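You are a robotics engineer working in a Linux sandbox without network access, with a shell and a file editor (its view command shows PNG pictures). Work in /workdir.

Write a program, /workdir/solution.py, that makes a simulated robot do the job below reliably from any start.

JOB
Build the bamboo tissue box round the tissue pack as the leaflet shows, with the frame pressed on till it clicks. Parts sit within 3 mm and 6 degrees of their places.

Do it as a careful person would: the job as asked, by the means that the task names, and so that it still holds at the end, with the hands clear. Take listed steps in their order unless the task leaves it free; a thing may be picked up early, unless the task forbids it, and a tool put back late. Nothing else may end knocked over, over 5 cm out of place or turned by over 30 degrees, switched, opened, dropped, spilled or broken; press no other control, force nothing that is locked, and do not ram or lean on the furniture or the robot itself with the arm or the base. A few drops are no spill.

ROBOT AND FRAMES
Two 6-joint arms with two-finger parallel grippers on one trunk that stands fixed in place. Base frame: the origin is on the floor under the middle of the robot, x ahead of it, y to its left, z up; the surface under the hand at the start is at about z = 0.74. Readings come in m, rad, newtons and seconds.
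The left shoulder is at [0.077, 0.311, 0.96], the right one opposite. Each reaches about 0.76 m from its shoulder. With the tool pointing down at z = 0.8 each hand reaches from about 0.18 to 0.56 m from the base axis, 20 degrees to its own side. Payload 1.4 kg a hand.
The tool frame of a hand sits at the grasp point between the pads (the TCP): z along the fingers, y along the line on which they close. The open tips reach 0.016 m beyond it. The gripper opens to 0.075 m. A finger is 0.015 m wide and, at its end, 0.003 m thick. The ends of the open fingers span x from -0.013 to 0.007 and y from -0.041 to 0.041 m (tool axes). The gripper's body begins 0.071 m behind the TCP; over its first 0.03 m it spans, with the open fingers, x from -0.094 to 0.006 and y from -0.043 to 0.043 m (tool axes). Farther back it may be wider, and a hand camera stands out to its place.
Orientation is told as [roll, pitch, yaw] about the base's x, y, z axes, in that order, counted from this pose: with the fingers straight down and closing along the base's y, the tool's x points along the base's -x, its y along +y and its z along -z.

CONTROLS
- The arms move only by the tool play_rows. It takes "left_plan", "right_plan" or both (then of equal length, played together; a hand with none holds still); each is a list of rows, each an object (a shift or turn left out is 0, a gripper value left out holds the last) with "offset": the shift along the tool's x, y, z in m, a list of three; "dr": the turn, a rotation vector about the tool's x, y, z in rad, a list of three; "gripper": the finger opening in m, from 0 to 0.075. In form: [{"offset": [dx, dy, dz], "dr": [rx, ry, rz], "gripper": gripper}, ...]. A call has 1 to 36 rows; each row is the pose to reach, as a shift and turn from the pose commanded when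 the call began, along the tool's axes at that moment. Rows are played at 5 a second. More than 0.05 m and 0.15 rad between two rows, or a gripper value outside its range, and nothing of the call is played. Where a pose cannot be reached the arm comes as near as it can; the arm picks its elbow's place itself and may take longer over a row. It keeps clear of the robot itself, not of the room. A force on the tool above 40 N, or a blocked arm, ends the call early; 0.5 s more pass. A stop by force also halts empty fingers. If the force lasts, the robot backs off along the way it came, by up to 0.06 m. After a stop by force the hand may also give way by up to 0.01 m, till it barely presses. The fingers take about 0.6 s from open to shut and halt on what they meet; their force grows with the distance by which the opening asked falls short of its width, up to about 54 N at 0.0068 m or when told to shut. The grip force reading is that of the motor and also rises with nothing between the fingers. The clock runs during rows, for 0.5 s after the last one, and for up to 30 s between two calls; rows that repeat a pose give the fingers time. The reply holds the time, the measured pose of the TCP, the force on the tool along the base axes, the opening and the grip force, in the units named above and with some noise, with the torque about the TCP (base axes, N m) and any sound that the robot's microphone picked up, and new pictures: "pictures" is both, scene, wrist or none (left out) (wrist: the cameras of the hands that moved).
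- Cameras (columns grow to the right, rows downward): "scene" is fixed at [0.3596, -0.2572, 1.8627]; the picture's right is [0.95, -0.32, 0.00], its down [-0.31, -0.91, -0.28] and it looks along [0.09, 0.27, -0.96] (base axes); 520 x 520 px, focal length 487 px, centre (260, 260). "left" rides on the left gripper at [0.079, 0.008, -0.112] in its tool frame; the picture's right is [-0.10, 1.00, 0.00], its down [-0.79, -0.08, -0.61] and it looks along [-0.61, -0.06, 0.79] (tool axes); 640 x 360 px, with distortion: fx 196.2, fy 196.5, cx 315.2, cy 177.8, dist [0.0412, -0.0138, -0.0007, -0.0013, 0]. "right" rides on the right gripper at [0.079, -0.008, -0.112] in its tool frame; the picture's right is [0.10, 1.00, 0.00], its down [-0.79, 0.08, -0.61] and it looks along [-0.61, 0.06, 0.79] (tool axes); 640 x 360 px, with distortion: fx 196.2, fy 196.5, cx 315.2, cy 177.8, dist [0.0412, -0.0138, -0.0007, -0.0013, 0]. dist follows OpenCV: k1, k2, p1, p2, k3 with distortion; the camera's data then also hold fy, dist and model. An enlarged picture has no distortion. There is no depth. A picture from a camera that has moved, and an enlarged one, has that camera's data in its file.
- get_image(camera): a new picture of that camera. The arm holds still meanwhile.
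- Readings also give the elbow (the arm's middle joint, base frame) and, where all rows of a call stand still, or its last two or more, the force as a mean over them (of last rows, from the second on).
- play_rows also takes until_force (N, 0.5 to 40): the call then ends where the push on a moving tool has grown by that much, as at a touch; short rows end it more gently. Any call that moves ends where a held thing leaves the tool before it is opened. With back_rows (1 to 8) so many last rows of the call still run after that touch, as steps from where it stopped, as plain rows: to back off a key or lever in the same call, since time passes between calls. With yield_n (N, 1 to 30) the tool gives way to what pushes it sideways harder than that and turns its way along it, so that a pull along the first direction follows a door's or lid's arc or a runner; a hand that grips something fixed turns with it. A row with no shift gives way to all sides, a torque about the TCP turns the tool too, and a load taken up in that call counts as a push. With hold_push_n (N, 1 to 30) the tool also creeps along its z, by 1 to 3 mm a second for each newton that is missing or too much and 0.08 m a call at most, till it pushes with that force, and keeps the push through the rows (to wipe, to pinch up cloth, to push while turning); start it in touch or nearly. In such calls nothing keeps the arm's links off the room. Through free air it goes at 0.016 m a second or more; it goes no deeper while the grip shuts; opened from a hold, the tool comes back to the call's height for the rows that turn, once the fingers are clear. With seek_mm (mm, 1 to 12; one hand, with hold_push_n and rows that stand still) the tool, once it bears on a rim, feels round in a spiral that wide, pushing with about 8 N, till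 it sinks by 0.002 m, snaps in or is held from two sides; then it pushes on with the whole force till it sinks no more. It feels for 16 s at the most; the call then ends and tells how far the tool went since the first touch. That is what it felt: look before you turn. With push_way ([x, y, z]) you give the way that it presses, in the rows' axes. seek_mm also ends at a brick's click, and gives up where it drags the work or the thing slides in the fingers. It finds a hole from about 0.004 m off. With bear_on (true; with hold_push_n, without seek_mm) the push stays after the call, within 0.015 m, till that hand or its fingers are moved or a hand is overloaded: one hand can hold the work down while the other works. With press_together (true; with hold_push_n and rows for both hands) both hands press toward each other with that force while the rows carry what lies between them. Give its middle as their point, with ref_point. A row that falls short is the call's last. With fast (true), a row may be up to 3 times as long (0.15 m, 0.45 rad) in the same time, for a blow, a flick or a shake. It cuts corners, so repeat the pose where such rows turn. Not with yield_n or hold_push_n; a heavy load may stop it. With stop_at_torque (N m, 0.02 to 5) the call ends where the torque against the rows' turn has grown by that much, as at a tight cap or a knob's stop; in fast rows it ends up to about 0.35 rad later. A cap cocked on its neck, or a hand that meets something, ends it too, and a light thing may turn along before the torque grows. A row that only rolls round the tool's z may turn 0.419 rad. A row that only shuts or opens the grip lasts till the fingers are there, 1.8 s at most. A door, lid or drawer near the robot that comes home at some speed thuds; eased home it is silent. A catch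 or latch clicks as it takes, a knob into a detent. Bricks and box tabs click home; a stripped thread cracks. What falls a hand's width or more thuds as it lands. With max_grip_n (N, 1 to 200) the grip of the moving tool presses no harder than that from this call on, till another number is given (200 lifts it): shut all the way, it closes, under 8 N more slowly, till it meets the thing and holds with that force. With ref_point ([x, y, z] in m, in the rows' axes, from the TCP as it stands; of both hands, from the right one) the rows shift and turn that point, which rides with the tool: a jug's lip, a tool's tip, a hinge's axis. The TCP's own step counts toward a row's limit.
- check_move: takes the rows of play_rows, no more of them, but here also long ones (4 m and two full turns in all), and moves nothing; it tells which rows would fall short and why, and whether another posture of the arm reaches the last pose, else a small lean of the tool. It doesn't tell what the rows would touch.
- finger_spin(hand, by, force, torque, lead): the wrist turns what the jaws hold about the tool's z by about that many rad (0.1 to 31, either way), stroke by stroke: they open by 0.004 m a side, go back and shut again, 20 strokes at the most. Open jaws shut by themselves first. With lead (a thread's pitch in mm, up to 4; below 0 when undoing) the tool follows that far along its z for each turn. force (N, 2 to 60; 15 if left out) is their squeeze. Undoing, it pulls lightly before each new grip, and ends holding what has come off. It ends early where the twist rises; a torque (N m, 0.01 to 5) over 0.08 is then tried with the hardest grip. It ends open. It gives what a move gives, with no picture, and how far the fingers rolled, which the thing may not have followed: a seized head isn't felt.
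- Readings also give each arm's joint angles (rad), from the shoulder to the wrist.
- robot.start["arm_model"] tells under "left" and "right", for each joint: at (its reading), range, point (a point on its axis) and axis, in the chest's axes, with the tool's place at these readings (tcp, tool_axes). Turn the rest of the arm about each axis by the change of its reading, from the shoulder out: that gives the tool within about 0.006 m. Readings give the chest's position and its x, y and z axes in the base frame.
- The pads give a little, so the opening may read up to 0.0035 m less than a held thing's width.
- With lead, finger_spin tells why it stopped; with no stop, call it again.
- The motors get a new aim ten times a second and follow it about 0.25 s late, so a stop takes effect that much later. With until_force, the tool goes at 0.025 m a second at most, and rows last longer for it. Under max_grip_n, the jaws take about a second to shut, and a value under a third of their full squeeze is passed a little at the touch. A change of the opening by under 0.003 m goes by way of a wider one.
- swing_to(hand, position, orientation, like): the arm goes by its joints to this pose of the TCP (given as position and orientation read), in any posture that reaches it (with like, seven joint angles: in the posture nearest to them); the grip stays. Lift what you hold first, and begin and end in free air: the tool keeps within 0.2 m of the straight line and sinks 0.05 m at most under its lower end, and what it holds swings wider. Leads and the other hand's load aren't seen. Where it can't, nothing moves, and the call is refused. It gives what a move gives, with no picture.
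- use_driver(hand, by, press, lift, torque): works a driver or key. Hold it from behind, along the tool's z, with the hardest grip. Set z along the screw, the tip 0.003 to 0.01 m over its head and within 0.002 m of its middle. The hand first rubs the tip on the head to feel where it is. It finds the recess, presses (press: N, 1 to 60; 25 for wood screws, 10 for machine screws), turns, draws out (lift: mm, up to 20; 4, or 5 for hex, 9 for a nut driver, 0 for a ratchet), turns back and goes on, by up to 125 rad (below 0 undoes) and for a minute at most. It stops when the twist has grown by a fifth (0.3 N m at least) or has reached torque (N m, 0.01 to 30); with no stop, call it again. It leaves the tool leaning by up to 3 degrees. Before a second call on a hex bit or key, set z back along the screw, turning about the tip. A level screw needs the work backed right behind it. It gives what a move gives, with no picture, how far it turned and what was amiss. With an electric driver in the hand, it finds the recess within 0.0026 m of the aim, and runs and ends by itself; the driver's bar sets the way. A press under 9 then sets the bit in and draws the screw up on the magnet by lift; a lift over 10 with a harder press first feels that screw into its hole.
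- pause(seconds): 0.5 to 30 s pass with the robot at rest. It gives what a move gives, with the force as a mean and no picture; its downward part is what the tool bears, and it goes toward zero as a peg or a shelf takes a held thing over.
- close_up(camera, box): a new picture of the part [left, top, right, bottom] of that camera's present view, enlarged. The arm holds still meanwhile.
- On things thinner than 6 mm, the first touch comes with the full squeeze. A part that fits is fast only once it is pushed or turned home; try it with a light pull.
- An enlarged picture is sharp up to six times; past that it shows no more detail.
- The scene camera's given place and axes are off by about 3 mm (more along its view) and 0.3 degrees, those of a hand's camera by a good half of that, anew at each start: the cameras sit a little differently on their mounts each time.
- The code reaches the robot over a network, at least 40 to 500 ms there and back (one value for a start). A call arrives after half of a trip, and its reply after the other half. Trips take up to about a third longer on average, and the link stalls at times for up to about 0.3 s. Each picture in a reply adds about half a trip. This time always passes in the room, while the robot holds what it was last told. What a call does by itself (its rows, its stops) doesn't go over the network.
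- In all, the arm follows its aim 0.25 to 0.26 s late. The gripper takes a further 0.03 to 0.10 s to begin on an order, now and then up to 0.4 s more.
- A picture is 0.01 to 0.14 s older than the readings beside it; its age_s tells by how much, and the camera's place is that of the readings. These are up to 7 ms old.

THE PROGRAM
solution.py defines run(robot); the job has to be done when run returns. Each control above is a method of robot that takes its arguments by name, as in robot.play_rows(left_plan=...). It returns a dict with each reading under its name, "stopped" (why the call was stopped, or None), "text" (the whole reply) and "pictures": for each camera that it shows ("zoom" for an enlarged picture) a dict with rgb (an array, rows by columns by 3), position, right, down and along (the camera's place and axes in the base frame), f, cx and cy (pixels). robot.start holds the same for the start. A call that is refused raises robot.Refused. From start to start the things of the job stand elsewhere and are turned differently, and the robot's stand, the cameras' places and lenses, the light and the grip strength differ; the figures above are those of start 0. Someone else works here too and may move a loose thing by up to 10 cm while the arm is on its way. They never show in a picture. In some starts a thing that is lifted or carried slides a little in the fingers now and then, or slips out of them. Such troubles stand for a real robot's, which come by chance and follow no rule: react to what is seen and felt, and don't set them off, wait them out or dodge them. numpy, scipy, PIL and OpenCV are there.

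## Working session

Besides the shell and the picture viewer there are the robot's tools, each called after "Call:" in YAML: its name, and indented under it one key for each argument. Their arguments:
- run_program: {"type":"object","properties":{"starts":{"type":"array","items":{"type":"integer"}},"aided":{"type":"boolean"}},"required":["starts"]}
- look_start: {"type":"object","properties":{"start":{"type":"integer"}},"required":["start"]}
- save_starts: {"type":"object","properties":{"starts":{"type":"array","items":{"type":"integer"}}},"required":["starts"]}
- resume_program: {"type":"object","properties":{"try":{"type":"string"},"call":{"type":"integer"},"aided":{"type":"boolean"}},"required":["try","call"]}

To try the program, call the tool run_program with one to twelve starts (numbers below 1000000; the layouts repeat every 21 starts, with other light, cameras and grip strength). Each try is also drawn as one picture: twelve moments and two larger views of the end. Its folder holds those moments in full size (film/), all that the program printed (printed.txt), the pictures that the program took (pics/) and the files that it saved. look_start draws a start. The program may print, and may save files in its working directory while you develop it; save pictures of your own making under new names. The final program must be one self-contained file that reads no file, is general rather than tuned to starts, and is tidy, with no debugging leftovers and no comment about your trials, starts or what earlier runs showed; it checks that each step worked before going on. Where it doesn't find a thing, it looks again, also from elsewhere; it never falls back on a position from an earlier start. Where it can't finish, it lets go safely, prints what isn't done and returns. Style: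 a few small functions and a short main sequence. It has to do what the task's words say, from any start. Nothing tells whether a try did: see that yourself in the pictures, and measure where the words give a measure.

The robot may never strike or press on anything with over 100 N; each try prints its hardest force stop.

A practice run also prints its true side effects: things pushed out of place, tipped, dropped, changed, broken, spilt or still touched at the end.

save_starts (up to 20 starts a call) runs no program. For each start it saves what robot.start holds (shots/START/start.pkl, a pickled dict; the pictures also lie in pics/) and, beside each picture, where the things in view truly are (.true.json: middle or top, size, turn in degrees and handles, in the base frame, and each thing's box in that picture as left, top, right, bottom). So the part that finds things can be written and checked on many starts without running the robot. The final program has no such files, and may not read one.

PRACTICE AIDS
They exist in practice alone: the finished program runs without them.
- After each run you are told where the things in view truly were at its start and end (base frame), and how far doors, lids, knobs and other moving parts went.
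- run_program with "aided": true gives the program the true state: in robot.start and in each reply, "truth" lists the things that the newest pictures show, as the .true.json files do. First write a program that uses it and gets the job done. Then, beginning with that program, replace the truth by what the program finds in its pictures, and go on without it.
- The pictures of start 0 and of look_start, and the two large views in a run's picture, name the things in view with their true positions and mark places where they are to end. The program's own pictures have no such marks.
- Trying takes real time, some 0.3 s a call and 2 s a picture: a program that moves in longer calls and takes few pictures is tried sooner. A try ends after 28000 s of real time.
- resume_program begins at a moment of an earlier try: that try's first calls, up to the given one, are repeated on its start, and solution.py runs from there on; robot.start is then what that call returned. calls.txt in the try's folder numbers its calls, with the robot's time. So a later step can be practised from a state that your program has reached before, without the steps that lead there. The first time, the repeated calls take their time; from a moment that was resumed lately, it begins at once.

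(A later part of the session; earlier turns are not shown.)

```bash
cd /workdir && cat src/c_vision.py src/d_bench.py
```

```text
# ---------------------------------------------------------------- pictures


def ramp(value, low, high):
    return np.clip((value - low) / (high - low), 0, 1)


def sample(image, pixels):
    grid = np.ascontiguousarray(pixels.reshape(-1, pixels.shape[-2], 2), np.float32)
    out = cv2.remap(image, grid, None, cv2.INTER_LINEAR, borderMode=cv2.BORDER_REPLICATE)
    return out.reshape(pixels.shape[:-1] + image.shape[2:])


def shades(colours, pixels):
    """Samples of a picture's colours; what lies beyond the bare table may have any of them."""
    out = sample(colours, pixels)
    return np.concatenate([out, np.maximum(out[..., GREEN, None], 0.6)], axis=-1)


def table_colour(rgb):
    pixels = rgb[::4, ::4].reshape(-1, 3).astype(float)
    green = (pixels[:, 1] > 1.1 * pixels[:, 0]) & (pixels[:, 1] > 1.07 * pixels[:, 2]) & (pixels[:, 1] > 30)
    return np.median(pixels[green], axis=0) if green.mean() > 0.03 else np.array([95.0, 116.0, 96.0])


class View:
    """A picture with its camera, and how much each pixel looks like table, wood, white or gripper."""

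    def __init__(self, picture, camera=None):
        self.rgb, self.f, self.centre = picture["rgb"], picture["f"], np.array([picture["cx"], picture["cy"]]) - 0.5
        self.camera = camera_pose(picture) if camera is None else camera
        self.size = np.array(self.rgb.shape[1::-1])
        self.smooth = cv2.GaussianBlur(self.rgb.astype(np.float32), (0, 0), 0.7)
        self.tint = np.log((self.smooth + 3) / (table_colour(self.rgb) + 3)).astype(np.float32)
        red, green, blue = self.tint.transpose(2, 0, 1)
        wood = ramp(red - blue, 0.14, 0.3)
        table = ramp(green - (red + blue) / 2, -0.13, -0.07) * (1 - wood)
        white = (1 - wood) * ramp(blue, 0.1, 0.35) * (1 - table * ramp(blue, 0.6, 0.4))
        self.colours = np.dstack([table * (1 - white), wood, white, (1 - wood) * (1 - table) * (1 - white)]).astype(np.float32)

    def project(self, points):
        local = (points - self.camera[:3, 3]) @ self.camera[:3, :3]
        return self.centre + self.f * local[..., :2] / np.maximum(local[..., 2:], 1e-3)

    def rays(self, pixels):
        return np.c_[(pixels - self.centre) / self.f, np.ones(len(pixels))] @ self.camera[:3, :3].T

    def slopes(self, points):
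        """Pixels moved per metre moved, for each point."""
        local = (points - self.camera[:3, 3]) @ self.camera[:3, :3]
        axes = self.camera[:3, :3].T
        return self.f * (axes[:2] - local[:, :2, None] / local[:, 2:, None] * axes[2]) / local[:, 2:, None]

    def inside(self, pixels, border=3):
        return ((pixels > border) & (pixels < self.size - 1 - border)).all(axis=-1)


def camera_pose(picture):
    axes = np.c_[picture["right"], picture["down"], picture["along"]]
    return pose(picture["position"], Rotation.from_matrix(axes).as_matrix())


def cast(origin, rays, bodies):
    """How far along each ray the first body lies, and that body's colour."""
    ground = origin + rays * (TABLE - origin[2]) / np.minimum(rays[:, 2:], -1e-6)
    nearest, colour = np.full(len(rays), np.inf), np.where((np.abs(ground[:, :2] - (0.47, 0)) < (0.28, 0.55)).all(axis=1), GREEN, BEYOND)
    for body in bodies:
        start, ways = apply(inv(body.pose), origin), rays @ body.pose[:3, :3]
        for planes in body.shape.solids:
            speed = ways @ planes[:, :3].T + 1e-12
            reach = -(planes[:, :3] @ start + planes[:, 3] + 0.0001) / speed
            enter = np.where(speed < 0, reach, -np.inf).max(axis=1)
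            hit = (enter < np.where(speed > 0, reach, np.inf).min(axis=1)) & (enter > 0) & (enter < nearest)
            nearest[hit], colour[hit] = enter[hit], body.shape.colour
    return nearest, colour


class Outline:
    """The points on the bodies' edges that a camera should see, with the colour due on either side."""

    def __init__(self, view, bodies):
        eye = view.camera[:3, 3]
        rows = []
        for index, body in enumerate(bodies):
            edges = body.shape.edges
            towards = apply(inv(body.pose), eye) - edges[:, :3]
            towards /= norm(towards, axis=1)[:, None]
            one, other = (towards * edges[:, 6:9]).sum(axis=1), (towards * edges[:, 9:12]).sum(axis=1)
            edges = edges[np.where(edges[:, 13] > 0, one * other < 0, np.maximum(one, other) > 0.02)]
            rows.append(np.c_[apply(body.pose, edges[:, :3]), edges[:, 3:6] @ body.pose[:3, :3].T, edges[:, 12],
                              np.full(len(edges), index)])
        rows = np.vstack(rows)
        rows = rows[((rows[:, :3] - eye) @ view.camera[:3, 2] > 0.03) & view.inside(view.project(rows[:, :3]))]
        sight = rows[:, :3] - eye
        rows = rows[cast(eye, sight, bodies)[0] > 1 - 0.002 / norm(sight, axis=1)]
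        pixels = view.project(rows[:, :3])
        along = np.einsum("nij,nj->ni", view.slopes(rows[:, :3]), rows[:, 3:6]) * rows[:, 6:7]
        spacing = norm(along, axis=1) + 1e-9
        along /= spacing[:, None]
        normals = along[:, ::-1] * (-1, 1)
        sides = np.stack([cast(eye, view.rays(pixels + s * normals), bodies)[1] for s in (-2.5, 2.5)], axis=1)
        own = np.array([body.shape.colour for body in bodies])[rows[:, 7].astype(int)]
        bare = np.isin(sides, (GREEN, BEYOND)).sum(axis=1)
        keep = np.where(own == GREY, bare == 1, (sides != GREY).all(axis=1) & (bare < 2))
        self.points, self.owner, self.sides = rows[keep, :3], rows[keep, 7].astype(int), sides[keep]
        self.along, self.normals = along[keep], normals[keep]
        faint = (self.sides[:, 0] == self.sides[:, 1]) | (self.sides == BEYOND).any(axis=1)
        self.weights = np.minimum(spacing[keep] / 6, 1) * np.where(faint, 0.6, 1)


def edge_candidates(view, outline, pixels, reach):
    """Offsets of the picture's edges across each outline point, and how well each of them fits it."""
    steps = np.arange(-reach - 3, reach + 4)
    lines = pixels[:, None] + steps[:, None] * outline.normals[:, None]
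    profile = sum(sample(view.smooth, lines + shift * outline.along[:, None]) for shift in (-1.5, 0, 1.5)) / 3
    change = norm(profile[:, 2:] - profile[:, :-2], axis=2)
    before, peak, after = change[:, 1:-3], change[:, 2:-2], change[:, 3:-1]
    offsets = steps[3:-3] + np.clip((after - before) / (2 * (2 * peak - before - after) + 1e-6), -0.5, 0.5)
    strength = ramp(peak / (profile[:, 3:-3].sum(axis=2) / 3 + 20), 0.035, 0.14) * (peak >= before) * (peak > after)
    colours, rows = shades(view.colours, lines), np.arange(len(pixels))
    low, high = colours[rows, :, outline.sides[:, 0]], colours[rows, :, outline.sides[:, 1]]
    match = np.maximum(low[:, :-6], low[:, 1:-5]) * np.maximum(high[:, 6:], high[:, 5:-1])
    return offsets, strength * (0.08 + 0.92 * match) * view.inside(pixels)[:, None]


class Freedom:
    """A way in which some bodies may lie off their assumed place: a spread of shifts and turns about a frame."""

    def __init__(self, bodies, frame, spread):
        spread = np.asarray(spread, float)
        self.bodies, self.frame = bodies, frame
        self.spread = spread if spread.ndim == 2 else np.diag(spread)[:, spread > 0]

    def motion(self, amount):
        twist = self.spread @ amount
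        return self.frame @ pose(twist[:3], rot(twist[3:])) @ inv(self.frame)

    def rates(self, points):
        axes = self.frame[:3, :3]
        turns = np.cross((axes @ self.spread[3:]).T, (points - self.frame[:3, 3])[:, None])
        return axes @ self.spread[:3] + turns.transpose(0, 2, 1)


class Fit:
    """Moves bodies within their freedoms till their edges lie on those of the picture."""

    def __init__(self, view, bodies, freedoms):
        self.view, self.bodies, self.freedoms = view, bodies, freedoms
        self.cuts = np.cumsum([0] + [f.spread.shape[1] for f in freedoms])
        self.amount, self.score = np.zeros(self.cuts[-1]), 0.0
        self.information = np.eye(len(self.amount))
        self.look_from(self.amount)
        if len(self.outline.points) > 8:
            trials = [self.refine(start, scales) for start, scales in self.starts()]
            best = max(trials, key=lambda trial: trial[1])[0]
            self.look_from(best)
            if len(self.outline.points) > 8:
                self.amount, self.score = self.refine(best, (1.5, 1, 0.8, 0.7, 0.7))

    def motions(self, amount=None):
        amount = self.amount if amount is None else amount
        return [f.motion(amount[a:b]) for f, a, b in zip(self.freedoms, self.cuts, self.cuts[1:])]

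    def moved(self, amount):
        """The whole motion of each body; freedoms that are listed later act first."""
        out = [np.eye(4) for _ in self.bodies]
        for freedom, motion in zip(self.freedoms, self.motions(amount)):
            out = [t @ motion if body in freedom.bodies else t for t, body in zip(out, self.bodies)]
        return np.array(out)

    def pose_of(self, body):
        return self.moved(self.amount)[self.bodies.index(body)] @ body.pose

    def look_from(self, amount):
        moved = self.moved(amount)
        line = self.outline = Outline(self.view, [Body(b.kind, t @ b.pose, shape=b.shape) for t, b in zip(moved, self.bodies)])
        back = inv(moved)[line.owner]
        self.rest = np.einsum("nij,nj->ni", back[:, :3, :3], line.points) + back[:, :3, 3]
        rates = [f.rates(self.rest) * np.array([b in f.bodies for b in self.bodies])[line.owner, None, None]
                 for f in self.freedoms]
        self.rates = self.view.slopes(line.points) @ np.concatenate(rates, axis=2)
        self.found = np.zeros(len(line.points))

    def pixels(self, amount):
        moved = self.moved(amount)[self.outline.owner]
        return self.view.project(np.einsum("nij,nj->ni", moved[:, :3, :3], self.rest) + moved[:, :3, 3])

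    def starts(self):
        """Guesses to refine: the assumed place and, if that is vague, the places where the colours agree best."""
        line = self.outline
        vague = np.percentile(norm(np.einsum("ni,nik->nk", line.normals, self.rates), axis=1), 75)
        out = [(self.amount, (3, 2, 1.5, 1))]
        border = np.flatnonzero(line.sides[:, 0] != line.sides[:, 1])
        if vague < 2 or len(border) < 10:
            return out
        border = border[::max(1, len(border) // 200)]
        random, pixels = np.random.default_rng(0), self.pixels(self.amount)[border]
        guesses, step = np.zeros((1, len(self.amount))), 1.3 * (np.abs(self.rates[border]).max(axis=(0, 1)) > vague / 4)
        for blur in (vague / 3, vague / 6, vague / 12):
            colours = cv2.GaussianBlur(self.view.colours, (0, 0), max(1.0, blur))
            guesses = guesses[random.integers(len(guesses), size=1500)] + step * random.normal(size=(1500, len(self.amount)))
            moved = pixels + np.einsum("nik,gk->gni", self.rates[border], guesses)
            apart = max(2.0, blur) * line.normals[border]
            change = shades(colours, moved + apart) - shades(colours, moved - apart)
            rows = np.arange(len(border))
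            agree = (change[:, rows, line.sides[border, 1]] - change[:, rows, line.sides[border, 0]]) @ line.weights[border]
            order = np.argsort(0.3 * (guesses ** 2).sum(axis=1) - agree)
            guesses, step = guesses[order[:25]], step / 3.5
        return out + [(guess, (4, 3, 2, 1.5, 1)) for guess in guesses[[0, 4, 12]]]

    def refine(self, amount, scales):
        line = self.outline
        rates = np.einsum("ni,nik->nk", line.normals, self.rates)
        for scale in scales:
            offsets, fits = edge_candidates(self.view, line, self.pixels(amount), int(2.5 * scale) + 1)
            start = amount
            for _ in range(4):
                near = fits * np.exp(-0.5 * ((offsets - (rates @ (amount - start))[:, None]) / scale) ** 2)
                total = near.sum(axis=1)
                weights = line.weights * total / (total + 0.15) / max(scale, 1) ** 2
                wanted = (near * offsets).sum(axis=1) / (total + 1e-9)
                self.information = (rates.T * weights) @ rates + np.eye(len(amount))
                amount = start + np.linalg.solve(self.information, rates.T @ (weights * wanted) - start)
        self.found = np.minimum(2 * (fits * np.exp(-0.5 * ((offsets - (rates @ (amount - start))[:, None]) / 1.2) ** 2)).max(axis=1), 1)
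        return amount, line.weights @ self.found - 0.5 * amount @ amount

    def seen(self, *bodies):
        """How much of these bodies' edges is in view."""
        return self.outline.weights[np.isin(self.outline.owner, [self.bodies.index(b) for b in bodies])].sum()

    def support(self, *bodies):
        """The share of these bodies' edges in view that was found."""
        mine = np.isin(self.outline.owner, [self.bodies.index(b) for b in bodies])
        return self.outline.weights[mine] @ self.found[mine] / (self.seen(*bodies) + 2)


# ---------------------------------------------------------------- what lies where on the table

NEAR_CORNER, FAR_CORNER = np.array([0.1, -0.76]), np.array([0.96, 0.76])
CELL = 0.002
GRID = tuple(((FAR_CORNER - NEAR_CORNER) / CELL).round().astype(int))
SLACK = {"post": (0.3, 0.3, 0, 5, 5, 25), "short": (1.5, 0.5, 0, 20, 0, 5), "long": (1, 0.5, 0, 20, 0, 5)}
LOOSE = ("frame", "lid", "stand", "rack", "board", "plate", "pack")


class Trouble(Exception):
    """A step did not go as planned."""


def cells(points):
    return np.clip(((points[..., :2] - NEAR_CORNER) / CELL).round().astype(int), 0, np.array(GRID) - 1)


def paint(image, indices, value):
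    cv2.fillConvexPoly(image, cv2.convexHull(indices[:, ::-1].astype(np.int32)), value)


def grown(image, width):
    size = 2 * round(width / CELL) + 1
    return cv2.dilate(image, cv2.getStructuringElement(cv2.MORPH_ELLIPSE, (size, size)))


def slack(body):
    """How far a body may lie from where it was last seen: shifts and turns along its own axes."""
    return np.array(SLACK.get(body.kind, (1.2, 1.2, 0, 0, 0, 12))) / 1000


def as_packed(kind, at):
    """A thing as it comes with the kit, with the parts that stand in it."""
    body = Body(kind, at)
    if kind == "stand":
        return [body] + [Body("post", at @ flat(x / 1000, 0, 0.018), body) for x in STAND_PLACES]
    if kind == "rack":
        kinds = ("short", "short", "long", "long")
        return [body] + [Body(k, at @ flat(0, y / 1000, 0.006), body) for k, y in zip(kinds, RACK_PLACES)]
    return [body]


def moved_to(group, at):
    motion = at @ inv(group[0].pose)
    return [Body(body.kind, motion @ body.pose) for body in group]


def shadow(view, points):
    """Where the camera sees these points against the table."""
    eye = view.camera[:3, 3]
    return eye + (points - eye) * (TABLE - eye[2]) / (points[:, 2:] - eye[2])


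def plan_view(view):
    """The picture's colours, laid out on the table's grid."""
    spots = np.dstack([*(np.indices(GRID) * CELL + NEAR_CORNER[:, None, None]), np.full(GRID, TABLE)])
    pixels = view.project(spots)
    return sample(view.colours, pixels) * view.inside(pixels, 0)[..., None].astype(np.float32)


def likely_poses(view, colours, group, count=3):
    """The poses at which the group's silhouette best matches the plan view."""
    start, half = group[0].pose, 80
    contrast = np.maximum(colours[..., WOOD], colours[..., WHITE] * (len(group) > 1)) - colours[..., GREEN]
    if group[0].shape.colour == WHITE:
        contrast = colours[..., WHITE] - colours[..., GREEN]
    found = []
    for yaw in np.arange(-12, 12) * math.pi / 24:
        at = pose(start[:3, 3], rot(Z * yaw) @ start[:3, :3])
        inner = np.zeros((2 * half + 1,) * 2, np.float32)
        for body in moved_to(group, at):
            for solid in body.solids():
                paint(inner, ((shadow(view, solid) - at[:3, 3])[:, :2] / CELL).round() + half, 1)
        rim = grown(inner, 0.008) - inner
        score = cv2.filter2D(contrast, -1, inner / inner.sum() - rim / rim.sum(), borderType=cv2.BORDER_CONSTANT)
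        for _ in range(count):
            cell = np.array(np.unravel_index(score.argmax(), GRID))
            found.append((score.max(), pose((*(cell * CELL + NEAR_CORNER), at[2, 3]), at[:3, :3])))
            cv2.circle(score, (int(cell[1]), int(cell[0])), 25, -9, -1)
    best = []
    for score, at in sorted(found, key=lambda pair: -pair[0]):
        if score > 0.6 and len(best) < count and all(norm(at[:3, 3] - other[:3, 3]) > 0.04 for other in best):
            best.append(at)
    return best


def box_round(pixels, size, least, aspect=1.0):
    """A part of a picture that holds these pixels, to be enlarged."""
    low, high = np.clip(pixels.min(axis=0), 0, size), np.clip(pixels.max(axis=0), 0, size)
    extent = np.minimum(max(least, *((high - low) * (1, aspect))) / np.array([1, aspect]), size)
    corner = np.clip((low + high - extent) / 2, 0, size - extent)
    return [int(v) for v in (*corner, *(corner + extent))]


def fit_group(view, group, others, shift, turn):
    """Fits a thing and what stands in it to a picture; gives the share of its edges found, and its parts' poses."""
    whole = Freedom(group, pose(group[0].pose[:3, 3]), (shift, shift, 0, 0, 0, turn))
    fit = Fit(view, group + others, [whole] + [Freedom([body], body.pose, slack(body)) for body in group[1:]])
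    return fit.support(*group), [fit.pose_of(body) for body in group]


class Relief:
    """The heights of some bodies over the table's grid, with a narrow and with a wide margin round them."""

    def __init__(self, bodies):
        heights = np.full(GRID, TABLE, np.float32)
        for solid in sorted((solid for body in bodies for solid in body.solids()), key=lambda s: s[:, 2].max()):
            paint(heights, cells(solid), float(solid[:, 2].max()))
        self.narrow, self.wide = grown(heights, 0.002), grown(heights, 0.008) + 0.005

    def clears(self, points, wide=False):
        rows, columns = cells(points).T
        return bool((points[:, 2] > (self.wide if wide else self.narrow)[rows, columns]).all())


class Bench:
    """The things on the table, as last seen."""

    def __init__(self, robot):
        self.robot, self.bodies, self.table = robot, [], None

    def all(self, *kinds):
        return [body for body in self.bodies if body.kind in kinds]

    def group(self, body):
        return [body] + [other for other in self.bodies if other.base is body]

    def without(self, *bodies):
        return [body for body in self.bodies if body not in bodies]

    def shift(self, body, at):
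        motion = at @ inv(body.pose)
        for member in self.group(body):
            member.pose = motion @ member.pose

    def close_up(self, view, group):
        box = box_round(view.project(np.vstack([body.points() for body in group])), view.size, 0)
        box = box_round(np.reshape(box, (2, 2)) + ((-8,), (8,)), view.size, 88)
        return View(self.robot.close_up(camera="scene", box=box)["pictures"]["zoom"])

    def search(self, view, colours, group):
        """Looks for a group all over the table; gives the close-up in which it was found, or None."""
        others, trials, known = self.without(*group), [], group[0] in self.bodies
        quarters = (0,) if known else {"rack": (0, 2, 1, 3), "board": (0, 1)}.get(group[0].kind, (0,))
        for at, quarter in itertools.product(likely_poses(view, colours, group), quarters):
            trials.append(fit_group(view, moved_to(group, at @ flat(0, 0, 0, quarter * math.pi / 2)), others, 0.006, 0.08))
            if trials[-1][0] > 0.8 and (quarter or len(group) == 1 or len(quarters) == 1):
                break
        for _, poses in sorted(trials, key=lambda trial: -trial[0])[:2]:
            guess = moved_to(group, poses[0])
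            near = self.close_up(view, guess)
            support, poses = fit_group(near, guess, others, 0.003, 0.04)
            print("search", group[0].kind, round(_, 2), round(support, 2))  # DEBUG
            if support > 0.68:
                for body, at in zip(group, [guessed.pose for guessed in moved_to(group, poses[0])] if known else poses):
                    body.pose = at
                return near
        return None

    def survey(self, held=()):
        """Finds, with the fixed camera, what is not yet known or has been moved; gives the kinds still missing."""
        view = View(self.robot.get_image(camera="scene")["pictures"]["scene"])
        colours, sought, missing = plan_view(view), [], []
        for kind in LOOSE:
            known = self.all(kind)
            if not known:
                sought.append(as_packed(kind, flat(0.5, 0, TABLE)))
            elif not known[0].base and known[0] not in held:
                group = self.group(known[0])
                support, poses = fit_group(view, group, self.without(*group), 0.003, 0.03)
                print("still", kind, round(support, 2), mm(gap_between(poses[0], group[0].pose)))  # DEBUG
                if support > 0.75 and norm(gap_between(poses[0], group[0].pose)[:3]) < 0.005:
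                    blank_out(view, colours, group)
                else:
                    sought.append(group)
        for group in sought:
            near = self.search(view, colours, group)
            if near is None:
                missing.append(group[0].kind)
                continue
            blank_out(view, colours, group)
            if group[0] not in self.bodies:
                self.bodies += group
                for post in [body for body in group if body.kind == "post"]:
                    post.pose = find_grooves(near, post, self.without(post))
        return missing


def blank_out(view, colours, bodies):
    for body in bodies:
        for solid in body.solids():
            paint(colours, cells(shadow(view, solid)), (0, 0, 0, 1))


def find_grooves(view, post, others):
    """Of the four ways in which a post can stand, the one that the picture shows."""
    scores = []
    for quarter in range(4):
        guess = Body("post", post.pose @ flat(0, 0, 0, quarter * math.pi / 2))
        fit = Fit(view, [guess] + others, [Freedom([guess], guess.pose, slack(guess) / 2)])
        scores.append((fit.support(guess), fit.pose_of(guess)))
    print("grooves", np.round([s[0] for s in scores], 2))  # DEBUG
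    return max(scores, key=lambda pair: pair[0])[1]
```

```bash
cd /workdir && cat src/e_arm.py src/f_plan.py
```

```text
# ---------------------------------------------------------------- an arm that learns where its hand truly is

CRUISE = TABLE + 0.128
PLATFORM = np.array([0.17, 0.48, 0.865])
WIDE_OPEN = 0.075
ERROR_SPREAD = np.r_[[0.04] * 6, [0.008] * 3, 0.006, 0.015, 0.002, [0.002] * 3, [0.008] * 3]
MODEL_NOISE = np.diag([0.0013] * 3 + [0.006] * 3) ** 2
OUTERMOST = np.vstack([HOUSING, blades(WIDE_OPEN)])
OUTERMOST = OUTERMOST[ConvexHull(OUTERMOST).vertices]
STICKING = np.array([0.0007] * 3 + [0.002] * 3)
IN_HAND = np.array([0.0006, 0.0003, 0.0004, 0.006, 0.012, 0.006])


def read_pose(reply, hand):
    return pose(reply[hand + "_position"], Rotation.from_euler("xyz", reply[hand + "_orientation"]).as_matrix() @ DOWN)


def tool_at(position, yaw=0.0, tilt=0.0, lean=0.0):
    """A tool pose from fingers-down: tilted about the closing line, leant across it, then turned."""
    return pose(position, rot(Z * yaw) @ rot(X * lean) @ rot(-Y * tilt) @ DOWN)


class Arm:
    """Poses given to an arm are true ones; it converts them with a model of its errors fitted to its pictures."""

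    def __init__(self, robot, bench, hand):
        self.robot, self.bench, self.hand = robot, bench, hand
        self.reading = self.command = read_pose(robot.start, hand)
        self.lens = robot.start["pictures"][hand]
        self.mount = inv(self.reading) @ camera_pose(self.lens)
        self.gap, self.force, self.heard = WIDE_OPEN, np.zeros(3), ""
        self.load, self.grasp, self.grip, self.first_grip = None, None, None, None
        self.lag, self.adrift, self.parked = np.zeros(6), True, False
        self.shots, self.residue, self.covariance = [], np.zeros(6), np.diag(ERROR_SPREAD ** 2)
        self.set_errors(np.zeros(len(ERROR_SPREAD)))

    # the model: offsets of the joints, of the shoulder and of the tool

    def set_errors(self, errors):
        shoulder = pose(SHOULDER[self.hand])
        self.errors = errors
        self.root = nudged(shoulder, errors[6:12]) @ inv(shoulder)
        self.end = nudged(np.eye(4), errors[12:])

    def model(self, q):
        """The tool's pose at these readings, and how it changes with the errors."""
        tool, points, axes = chain(self.hand, q + self.errors[:6])
        tool = self.root @ tool @ self.end
        points = np.vstack([apply(self.root, points), [SHOULDER[self.hand]] * 3, [tool[:3, 3]] * 3])
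        axes = np.vstack([axes @ self.root[:3, :3].T, np.eye(3), tool[:3, :3].T])
        turns, shifts = np.c_[np.cross(axes, tool[:3, 3] - points), axes], np.c_[axes, 0 * axes]
        return tool, np.vstack([turns[:6], shifts[6:9], turns[6:9], shifts[9:], turns[9:]]).T

    def learn(self, reading, tool, noise):
        q = inverse(self.hand, reading)[0]
        self.shots.append((q, tool, inv(MODEL_NOISE + noise)))
        for _ in range(2):
            information, pull = np.diag(ERROR_SPREAD ** -2.0), -self.errors / ERROR_SPREAD ** 2
            for angles, seen, weight in self.shots:
                expected, rates = self.model(angles)
                information = information + rates.T @ weight @ rates
                pull = pull + rates.T @ weight @ gap_between(seen, expected)
            self.covariance = inv(information)
            self.set_errors(self.errors + self.covariance @ pull)
        self.residue = gap_between(tool, self.model(q)[0])

    def true(self, reading):
        return nudged(self.model(inverse(self.hand, reading)[0])[0], self.residue)

    @property
    def tool(self):
        return self.true(self.reading)

    def joints(self, tool):
        """The readings for a tool pose, and the room left: in rad at the joints' ends, in dm at full stretch."""
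        q, spare = inverse(self.hand, inv(self.root) @ nudged(tool, -self.residue) @ inv(self.end))
        q = q - self.errors[:6]
        spare = min(spare, (1 - math.cos(max(0.0, q[2] - FORE_BEND))) * UPPER * FORE / (UPPER + FORE))
        return q, min((q - Q_LOW).min(), (Q_HIGH - q).min(), 10 * (spare - 0.002))

    def room(self, tool):
        """The room left at a pose; none if the hand would meet the platform or the arm's own foot."""
        q, room = self.joints(tool)
        if room < -0.02 or tool[0, 3] > 0.38:
            return room
        points = apply(forward(self.hand, q), OUTERMOST)
        foot = norm(points[:, :2] - SHOULDER[self.hand][:2], axis=1) < 0.09
        return -1.0 if foot.any() or (np.abs(points) < PLATFORM).all(axis=1).any() else room

    # free space

    def fits(self, tool, gap, relief):
        """Whether the hand and the forearm keep clear of the things at this pose."""
        if not (relief.clears(apply(tool, blades(gap))) and relief.clears(apply(tool, HOUSING), wide=True)):
            return False
        elbow, wrist, hand = apply(self.root, chain(self.hand, self.joints(tool)[0] + self.errors[:6])[1][2:5])
        spine = np.vstack([np.linspace(wrist, hand, 4), np.linspace(wrist, (wrist + elbow) / 2, 6)])
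        return relief.clears((spine[:, None] + LINK).reshape(-1, 3), wide=True)

    def within_reach(self, tool, room=0.03):
        """This pose, drawn toward the shoulder or away from it as far as needed."""
        inward = (SHOULDER[self.hand] - tool[:3, 3]) * (1, 1, 0)
        inward *= math.copysign(1 / norm(inward), norm(inward) - 0.38)
        return next((t for t in (shifted(tool, inward * d) for d in np.arange(0, 0.2, 0.005)) if self.room(t) > room), None)

    def way_up(self, tool, cargo):
        """Poses that raise the hand, and these points riding with it, above everything on the table."""
        rise = CRUISE - apply(tool, np.vstack([OUTERMOST, cargo]))[:, 2].min()
        poses = [tool]
        for _ in range(math.ceil(rise / 0.015)):
            poses.append(self.within_reach(shifted(poses[-1], Z * 0.015), 0.0))
            if poses[-1] is None:
                return None
        return poses

    def cargo(self):
        return apply(self.grip, np.vstack(self.load.shape.corners)) if self.load else np.zeros((0, 3))

    # moving

    def note(self, reply):
        self.reading, self.gap = read_pose(reply, self.hand), reply[self.hand + "_finger_gap"]
        self.force = np.array(reply.get(self.hand + "_mean force", reply[self.hand + "_force"]))
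        self.heard += " ".join(line for line in reply["text"].splitlines() if line.startswith("heard"))
        if self.load:
            self.load.pose = self.tool @ self.grip
        return reply

    def play(self, readings, gap=None, **options):
        """Plays poses as they are read; tells why it stopped, if it did."""
        self.parked = False
        for first in range(0, len(readings), 36):
            steps = [inv(self.command) @ reading for reading in readings[first:first + 36]]
            rows = [{"offset": step[:3, 3].tolist(), "dr": rotvec(step).tolist()} for step in steps]
            if gap is not None:
                rows[0]["gripper"] = float(gap)
            reply = self.note(self.robot.play_rows(**{self.hand + "_plan": rows}, **options))
            self.command = readings[first:first + 36][-1]
            if reply["stopped"] or "hold_push_n" in options or "out of reach" in reply["text"]:
                self.command, self.adrift = self.reading, True
            if reply["stopped"]:
                return reply["stopped"]
        return None

    def follow(self, poses, pace=0.04, rest=0, gap=None, **options):
        readings = [self.command]
        for tool in poses:
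            q, room = self.joints(tool)
            if room < -0.02:
                raise Trouble("the way is out of reach")
            readings += between(readings[-1], forward(self.hand, q), pace, 0.14)
        return self.play(readings[1:] + readings[-1:] * rest, gap, **options)

    def line(self, goal, pace=0.02, **options):
        return self.follow(between(self.true(self.command), goal, pace), **options)

    def note_lag(self):
        """Notes, in free air, how far the hand hangs off its command, leaving out what is mere sticking."""
        lag = gap_between(self.true(self.command), self.tool)
        self.lag = lag - np.clip(lag, -STICKING, STICKING)

    def steer(self, goal, pace=0.004, **options):
        return self.line(nudged(goal, self.lag), pace, **options)

    def set_gap(self, gap, **options):
        self.play([self.command], gap, **options)

    def settle(self, reading):
        """Commands a pose outright, in free air, so that the command is known again."""
        angles = Rotation.from_matrix(reading[:3, :3] @ DOWN).as_euler("xyz")
        self.note(self.robot.swing_to(hand=self.hand, position=reading[:3, 3].tolist(), orientation=angles.tolist()))
        self.command, self.adrift = reading, False

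    def travel(self, goal, gap=None):
        """Goes up, across above everything, and down to the goal."""
        cargo = self.cargo()
        up, down = self.way_up(self.true(self.command), cargo), self.way_up(goal, cargo)
        if not (up and down):
            raise Trouble("no way up")
        start, end = self.joints(up[-1])[0], self.joints(down[-1])[0]
        count = math.ceil((np.abs(end - start).max() + np.abs(end - start).sum()) / 0.24)
        across = [nudged(self.model(q)[0], self.residue) for q in np.linspace(start, end, count + 1)[1:-1]]
        across = [(self.way_up(tool, cargo) or [tool])[-1] for tool in across]
        stopped = self.follow(up[2::2] + up[-1:] + across + down[-1:] + down[-3:0:-2] + [goal, goal], gap=gap)
        if stopped:
            raise Trouble(stopped)
        if self.adrift:
            self.settle(self.command)
        self.note_lag()

    def park(self):
        side = SIDE[self.hand]
        if not self.parked:
            self.travel(tool_at((0.16, 0.58 * side, 0.95), 1.2 * side))
            self.parked = True

    # looking

    def picture(self, points, least):
        """An enlarged view of these points, taken at rest."""
        self.note(self.robot.pause(seconds=0.5))
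        local = apply(inv(self.tool @ self.mount), points)
        pixels = self.lens["f"] * local[:, :2] / np.maximum(local[:, 2:], 0.02) + (self.lens["cx"], self.lens["cy"])
        box = box_round(np.vstack([pixels - 20, pixels + 20]), np.array([640, 360]), least, 16 / 9)
        picture = self.robot.close_up(camera=self.hand, box=box)["pictures"]["zoom"]
        self.given = inv(self.reading) @ camera_pose(picture)  # DEBUG
        return View(picture, self.tool @ self.mount)

    def find_fingers(self):
        """Finds where the camera sits on the hand, from the fingertips in its picture."""
        view = self.picture(apply(self.tool, [(0, -0.045, 0.01), (0, 0.045, 0.01)]), 150)
        hand = gripper(self.tool, WIDE_OPEN)
        fit = Fit(view, hand, [Freedom(hand, self.tool, (0.0025, 0.0025, 0.0025, 0, 0, 0))])
        print("fingers", self.hand, round(fit.support(*hand), 2), fit.amount * 2.5, mm(gap_between(self.given, self.mount)))  # DEBUG
        if fit.support(*hand) < 0.6:
            return False
        offset = inv(self.tool) @ fit.motions()[0] @ self.tool
        self.mount = inv(offset) @ self.mount
        self.shots = [(q, seen @ offset, weight) for q, seen, weight in self.shots]
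        return True

    def look(self, *focus, loose=None, least=320):
        """Fits the things in view to a picture of the focus; tells whether each of the focus was found."""
        view = self.picture(np.vstack([body.points() for body in focus]), least)
        tool, rates = self.tool, self.model(inverse(self.hand, self.reading)[0])[1]
        in_view = [body.base or body for body in self.bench.bodies if view.inside(view.project(body.points()), -30).any()]
        things = [body for body in self.bench.without(self.load) if (body.base or body) in in_view + [f.base or f for f in focus]]
        doubt = np.linalg.cholesky(rates @ self.covariance @ rates.T + MODEL_NOISE)
        freedoms = [Freedom(things, pose(tool[:3, 3]), doubt)]
        for body in sorted(things, key=lambda thing: thing.base is not None):
            freedoms.append(Freedom(self.bench.group(body), body.pose, (loose or {}).get(body, slack(body))))
        held = [self.load] if self.load else []
        for body in held:
            body.pose = tool @ self.first_grip
            freedoms.append(Freedom(held, tool, (loose or {}).get(body, IN_HAND)))
        fit = Fit(view, things + held + gripper(tool, self.gap), freedoms)
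        record(self, fit, focus)  # DEBUG
        if min(fit.support(*self.bench.group(body)) for body in focus) < 0.55:
            return False
        back = inv(fit.motions()[0])
        found = [body for body in things if body in focus or not body.base and fit.support(*self.bench.group(body)) > 0.45]
        for body, at in [(body, back @ fit.pose_of(body)) for body in sorted(found, key=lambda thing: thing.base is not None)]:
            self.bench.shift(body, at)
        self.learn(self.reading, back @ tool, doubt @ inv(fit.information)[:6, :6] @ doubt.T)
        for body in held:
            self.grip = inv(tool) @ fit.pose_of(body)
            body.pose = self.tool @ self.grip
        return True

    def calibrate(self):
        """Looks at the nearest things in several postures."""
        shoulder, fingers = SHOULDER[self.hand], False
        things = sorted(self.bench.all("stand", "rack", "board", "frame"), key=lambda b: norm(b.pose[:3, 3] - shoulder))
        postures = ((0, 0, 0), (1.4, 0, 0), (1.2, 0.2, -0.4), (0, 0.4, 0), (-1.4, 0, 0), (0.3, 0, 0), (-0.6, 0.2, 0))
        for k, (roll, tilt, lean) in enumerate(postures):
            thing = things[k % 2]
            way = thing.pose[:3, 3] - shoulder
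            tool = tool_at((0, 0, 0), math.atan2(way[1], way[0]) + roll * SIDE[self.hand], tilt, lean * SIDE[self.hand])
            camera = tool @ self.mount
            aim = camera[:3, 3] + camera[:3, 2] * (camera[2, 3] + 0.17) / -camera[2, 2]
            tool = self.within_reach(shifted(tool, thing.pose[:3, 3] - aim), 0.15)
            if tool is None:
                continue
            self.travel(tool, gap=WIDE_OPEN)
            fingers = fingers or self.find_fingers()
            self.look(thing, least=480)
            if fingers and len(self.shots) >= 5:
                return
        if len(self.shots) < 3:
            raise Trouble(f"the {self.hand} hand's camera does not find the kit")


# ---------------------------------------------------------------- planning grasps and moves

Grasp = namedtuple("Grasp", "tool width gap cost")
Move = namedtuple("Move", "arm grasp place cost")
Pull = namedtuple("Pull", "arm tool stroke")

# For each hold: quarter turns, offset across the part, width there, opening, height of the tips, slides along it, cost.
HOLDS = {
    "board": [((0, 2), 33, 6, 22, 16.8, (0, 13, 26), 0)],
    "pack": [((0,), 0, 58, 75, 22, (0, 17, 34), 0)],
    "post": [((0, 1), 0, 20, 34, 48, (0,), 0)],
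    "plate": [((0,), 0, 56, 75, 1.5, (0, 15, 30), 0), ((0, 2), 21, 14, 30, 1.5, (0,), 0.2)],
    "short": [((0,), 0, 4, 16, 61, (0, 12, 24), 0)],
    "long": [((0,), 0, 4, 16, 61, (0, 18, 36), 0)],
    "frame": [((0, 2), 49.5, 21, 36, 1.5, (0, 16, 32), 0), ((1, 3), 64.5, 21, 36, 1.5, (0, 18), 0.2)],
    "lid": [((0, 2), 30, 32, 48, 7, (0,), 0), ((1, 3), 45, 32, 50, 7, (0,), 0.5)],
    "rack": [((2,), 72.9, 14.2, 17, 14, (0, 24, 48), 0)],
}
TILTS = (0, 0.2, 0.4, 0.55, 0.7, 0.8, 0.95, -0.2, -0.4)
HOOKS = ((0, 0), (0.3, 0), (0.55, 0), (0.75, 0), (0.6, 1.57), (0.6, -1.57), (0.8, 1.57), (0.8, -1.57), (0.92, 1.57),
         (0.92, -1.57), (1.02, 1.4), (1.02, -1.4))
HOLDERS = {"post": "stand", "short": "rack", "long": "rack"}
WORK_AREA = np.array([(0.19, -0.58), (0.9, 0.58)])


def on_tips(point, tool):
    """The tool, turned as it is, with its shut fingertips' lowest edge at this point."""
    tips = blades(0.0) @ tool[:3, :3].T
    lowest = tips[tips[:, 2] < tips[:, 2].min() + 0.0005]
    return pose(point - np.r_[lowest[:, :2].mean(axis=0), lowest[:, 2].min()], tool[:3, :3])


@functools.cache
def grasps(kind):
    """The ways to hold a part, in its own frame."""
    out = []
    for quarters, offset, width, gap, height, slides, cost in HOLDS[kind]:
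        for quarter, slide, flip, tilt in itertools.product(quarters, {s * d for d in slides for s in (-1, 1)}, (0, 1), TILTS):
            tool = tool_at((0, 0, 0), flip * math.pi, tilt)
            tool = shifted(pose((0, 0, on_tips(np.zeros(3), tool)[2, 3]), tool[:3, :3]), np.array([slide, offset, height]) / 1000)
            tool = shifted(tool, -tool[:3, 2] * (1, 1, 0) * (0.002 if kind == "post" else 0.009))
            out.append(Grasp(flat(0, 0, 0, quarter * math.pi / 2) @ tool, width / 1000, gap / 1000, cost + tilt ** 2 + abs(slide) / 80))
    return out


@functools.cache
def hull_points(kind):
    """Points all over the box round a part."""
    corners = np.vstack(SHAPES[kind].corners) * 1000
    return lattice(np.minimum(corners.min(axis=0), 0), corners.max(axis=0), 9)


def free_spot(kind, at, relief):
    points = apply(at, hull_points(kind))
    points[:, 2] = TABLE + 0.006
    return relief.clears(points, wide=True) and ((points[:, :2] > WORK_AREA[0]) & (points[:, :2] < WORK_AREA[1])).all()


def accessible(arm, kind, at, grasp, relief):
    """Whether the arm can bring the part down to this pose from above, or take it up from there."""
    tool, cargo = at @ grasp.tool, apply(inv(grasp.tool), hull_points(kind))
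    if not arm.fits(tool, grasp.gap, relief):
        return False
    way = arm.way_up(tool, cargo)
    if way is None:
        return False
    for lower, upper in zip(way, way[1:]):
        drawn_in = np.abs(upper - tool)[:2, 3].max() > 1e-6
        if drawn_in and not all(relief.clears(apply(t, cargo), wide=True) and arm.fits(t, grasp.gap, relief) for t in (lower, upper)):
            return False
    return True


def tightness(room):
    return 2.5 * max(0.0, 0.25 - room) if room > 0.035 else math.inf


class Planner:
    """Chooses arms, grasps and places from what the bench holds."""

    def __init__(self, bench, arms):
        self.bench, self.arms = bench, arms

    def relief(self, body):
        return Relief(self.bench.without(*self.bench.group(body)))

    def ranked(self, kind, at):
        """Each arm's grasps that are within its reach at this pose, the easiest first."""
        moves = [Move(arm, grasp, at, grasp.cost + tightness(arm.room(at @ grasp.tool))) for arm in self.arms for grasp in grasps(kind)]
        return sorted((move for move in moves if move.cost < math.inf), key=lambda move: move.cost)

    def takes(self, kind, at, relief):
        return (move for move in self.ranked(kind, at) if accessible(move.arm, kind, at, move.grasp, relief))

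    def carry(self, body, places, takes=None):
        """The easiest way to bring a part to one of these places in one grasp, or None."""
        relief = self.relief(body)
        takes = list(self.takes(body.kind, body.pose, relief)) if takes is None else takes
        moves = [take._replace(place=at, cost=take.cost + tightness(take.arm.room(at @ take.grasp.tool))) for take in takes for at in places]
        moves = sorted((move for move in moves if move.cost < math.inf), key=lambda move: move.cost)
        return next((move for move in moves if accessible(move.arm, body.kind, move.place, move.grasp, relief)), None)

    def spots(self, body, keep_free=()):
        """Free places on the table, those that are handy for an arm first."""
        if body.kind in HOLDERS:
            holder, others = self.bench.all(HOLDERS[body.kind])[0], self.bench.without(body)
            homes = [part.pose for part in as_packed(holder.kind, holder.pose)[1:]]
            homes = [at for at in homes if all(norm(at[:3, 3] - other.pose[:3, 3]) > 0.015 for other in others)]
            return [at @ flat(0, 0, 0, quarter * math.pi / 2) for at in homes for quarter in range(0, 4, 1 if body.kind == "post" else 2)]
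        relief = Relief(self.bench.without(body) + list(keep_free))
        relief.wide = grown(relief.wide, 0.016)
        grid = itertools.product(np.arange(0.26, 0.56, 0.04), np.arange(-0.48, 0.5, 0.04), np.arange(12) * math.pi / 6)
        spots = [at for at in (flat(x, y, TABLE, yaw) for x, y, yaw in grid) if free_spot(body.kind, at, relief)]
        return sorted(spots, key=lambda at: min(abs(norm(at[:2, 3] - s[:2]) - 0.38) for s in SHOULDER.values())
                      + 0.3 * norm(at[:3, 3] - body.pose[:3, 3]))

    def stage(self, body, places, limit, takes=None, keep_free=()):
        """A move to a free spot from which the part can go on to one of these places at less than the given cost."""
        relief = self.relief(body)
        takes = list(itertools.islice(self.takes(body.kind, body.pose, relief), 12)) if takes is None else takes
        finals = [move for at in places for move in self.ranked(body.kind, at)
                  if move.cost < limit and accessible(move.arm, body.kind, at, move.grasp, relief)]
        for spot in self.spots(body, keep_free)[:400 * bool(takes and finals)]:
            onward = (m for m in finals if m.cost + tightness(m.arm.room(spot @ m.grasp.tool)) < limit)
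            move = self.carry(body, [spot], takes)
            if move and any(accessible(m.arm, body.kind, spot, m.grasp, relief) for m in onward):
                return move
        return None

    def slides(self, body, relief):
        """Shifts over the table that meet nothing, the shortest first."""
        ways = [rot(Z * k * math.pi / 12) @ X for k in range(5, 20)]
        for distance in np.arange(0.01, 0.3, 0.01):
            ways = [way for way in ways if free_spot(body.kind, shifted(body.pose, way * distance), relief)]
            yield from (way * distance for way in ways)

    def hook(self, body, stroke):
        """A way to catch an edge of a part with shut fingertips and draw it along, or None."""
        way, edges = stroke / norm(stroke), body.shape.edges
        edges = edges[(np.abs(edges[:, [5, 8]]).max(axis=1) < 0.01) & (edges[:, 11] > 0.5) & (edges[:, 2] > 0.005)][::2]
        points, normals = apply(body.pose, edges[:, :3]), edges[:, 6:9] @ body.pose[:3, :3].T
        askew = np.abs(np.cross(points - body.pose[:3, 3], way)[:, 2]) / 0.03 + 8 * (1 + normals @ way)
        everything, others = Relief(self.bench.bodies), self.relief(body)
        for (pitch, roll), arm in itertools.product(HOOKS, self.arms):
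            out = body.pose[:3, 3] - SHOULDER[arm.hand]
            turned = tool_at((0, 0, 0), math.atan2(out[1], out[0]), pitch) @ flat(0, 0, 0, roll)
            for k, (back, depth) in itertools.product(np.argsort(askew)[:(askew < 1.3).sum()], ((0.008, 0.006), (0.014, 0.006), (0.019, 0.005))):
                tool = on_tips(points[k] + normals[k] * back - Z * depth, turned)
                path = [shifted(tool, (stroke + way * back) * share) for share in np.linspace(0, 1, 6)]
                if (all(arm.room(t) > 0.03 for t in path) and everything.clears(apply(tool, blades(0.0)))
                        and all(arm.fits(t, 0.0, others) for t in path) and arm.way_up(tool, np.zeros((0, 3)))):
                    return Pull(arm, tool, stroke + way * 0.008)
        return None

    def pull(self, body):
        """The first stroke toward where a part that is out of reach can be grasped, or None."""
        relief = self.relief(body)
        for shift in self.slides(body, relief):
            moves = itertools.takewhile(lambda move: move.cost < 1.0, self.ranked(body.kind, shifted(body.pose, shift)))
            if any(accessible(move.arm, body.kind, move.place, move.grasp, relief) for move in moves):
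                pull = self.hook(body, shift * min(1.0, 0.07 / norm(shift)))
                if pull:
                    return pull
        return None
```

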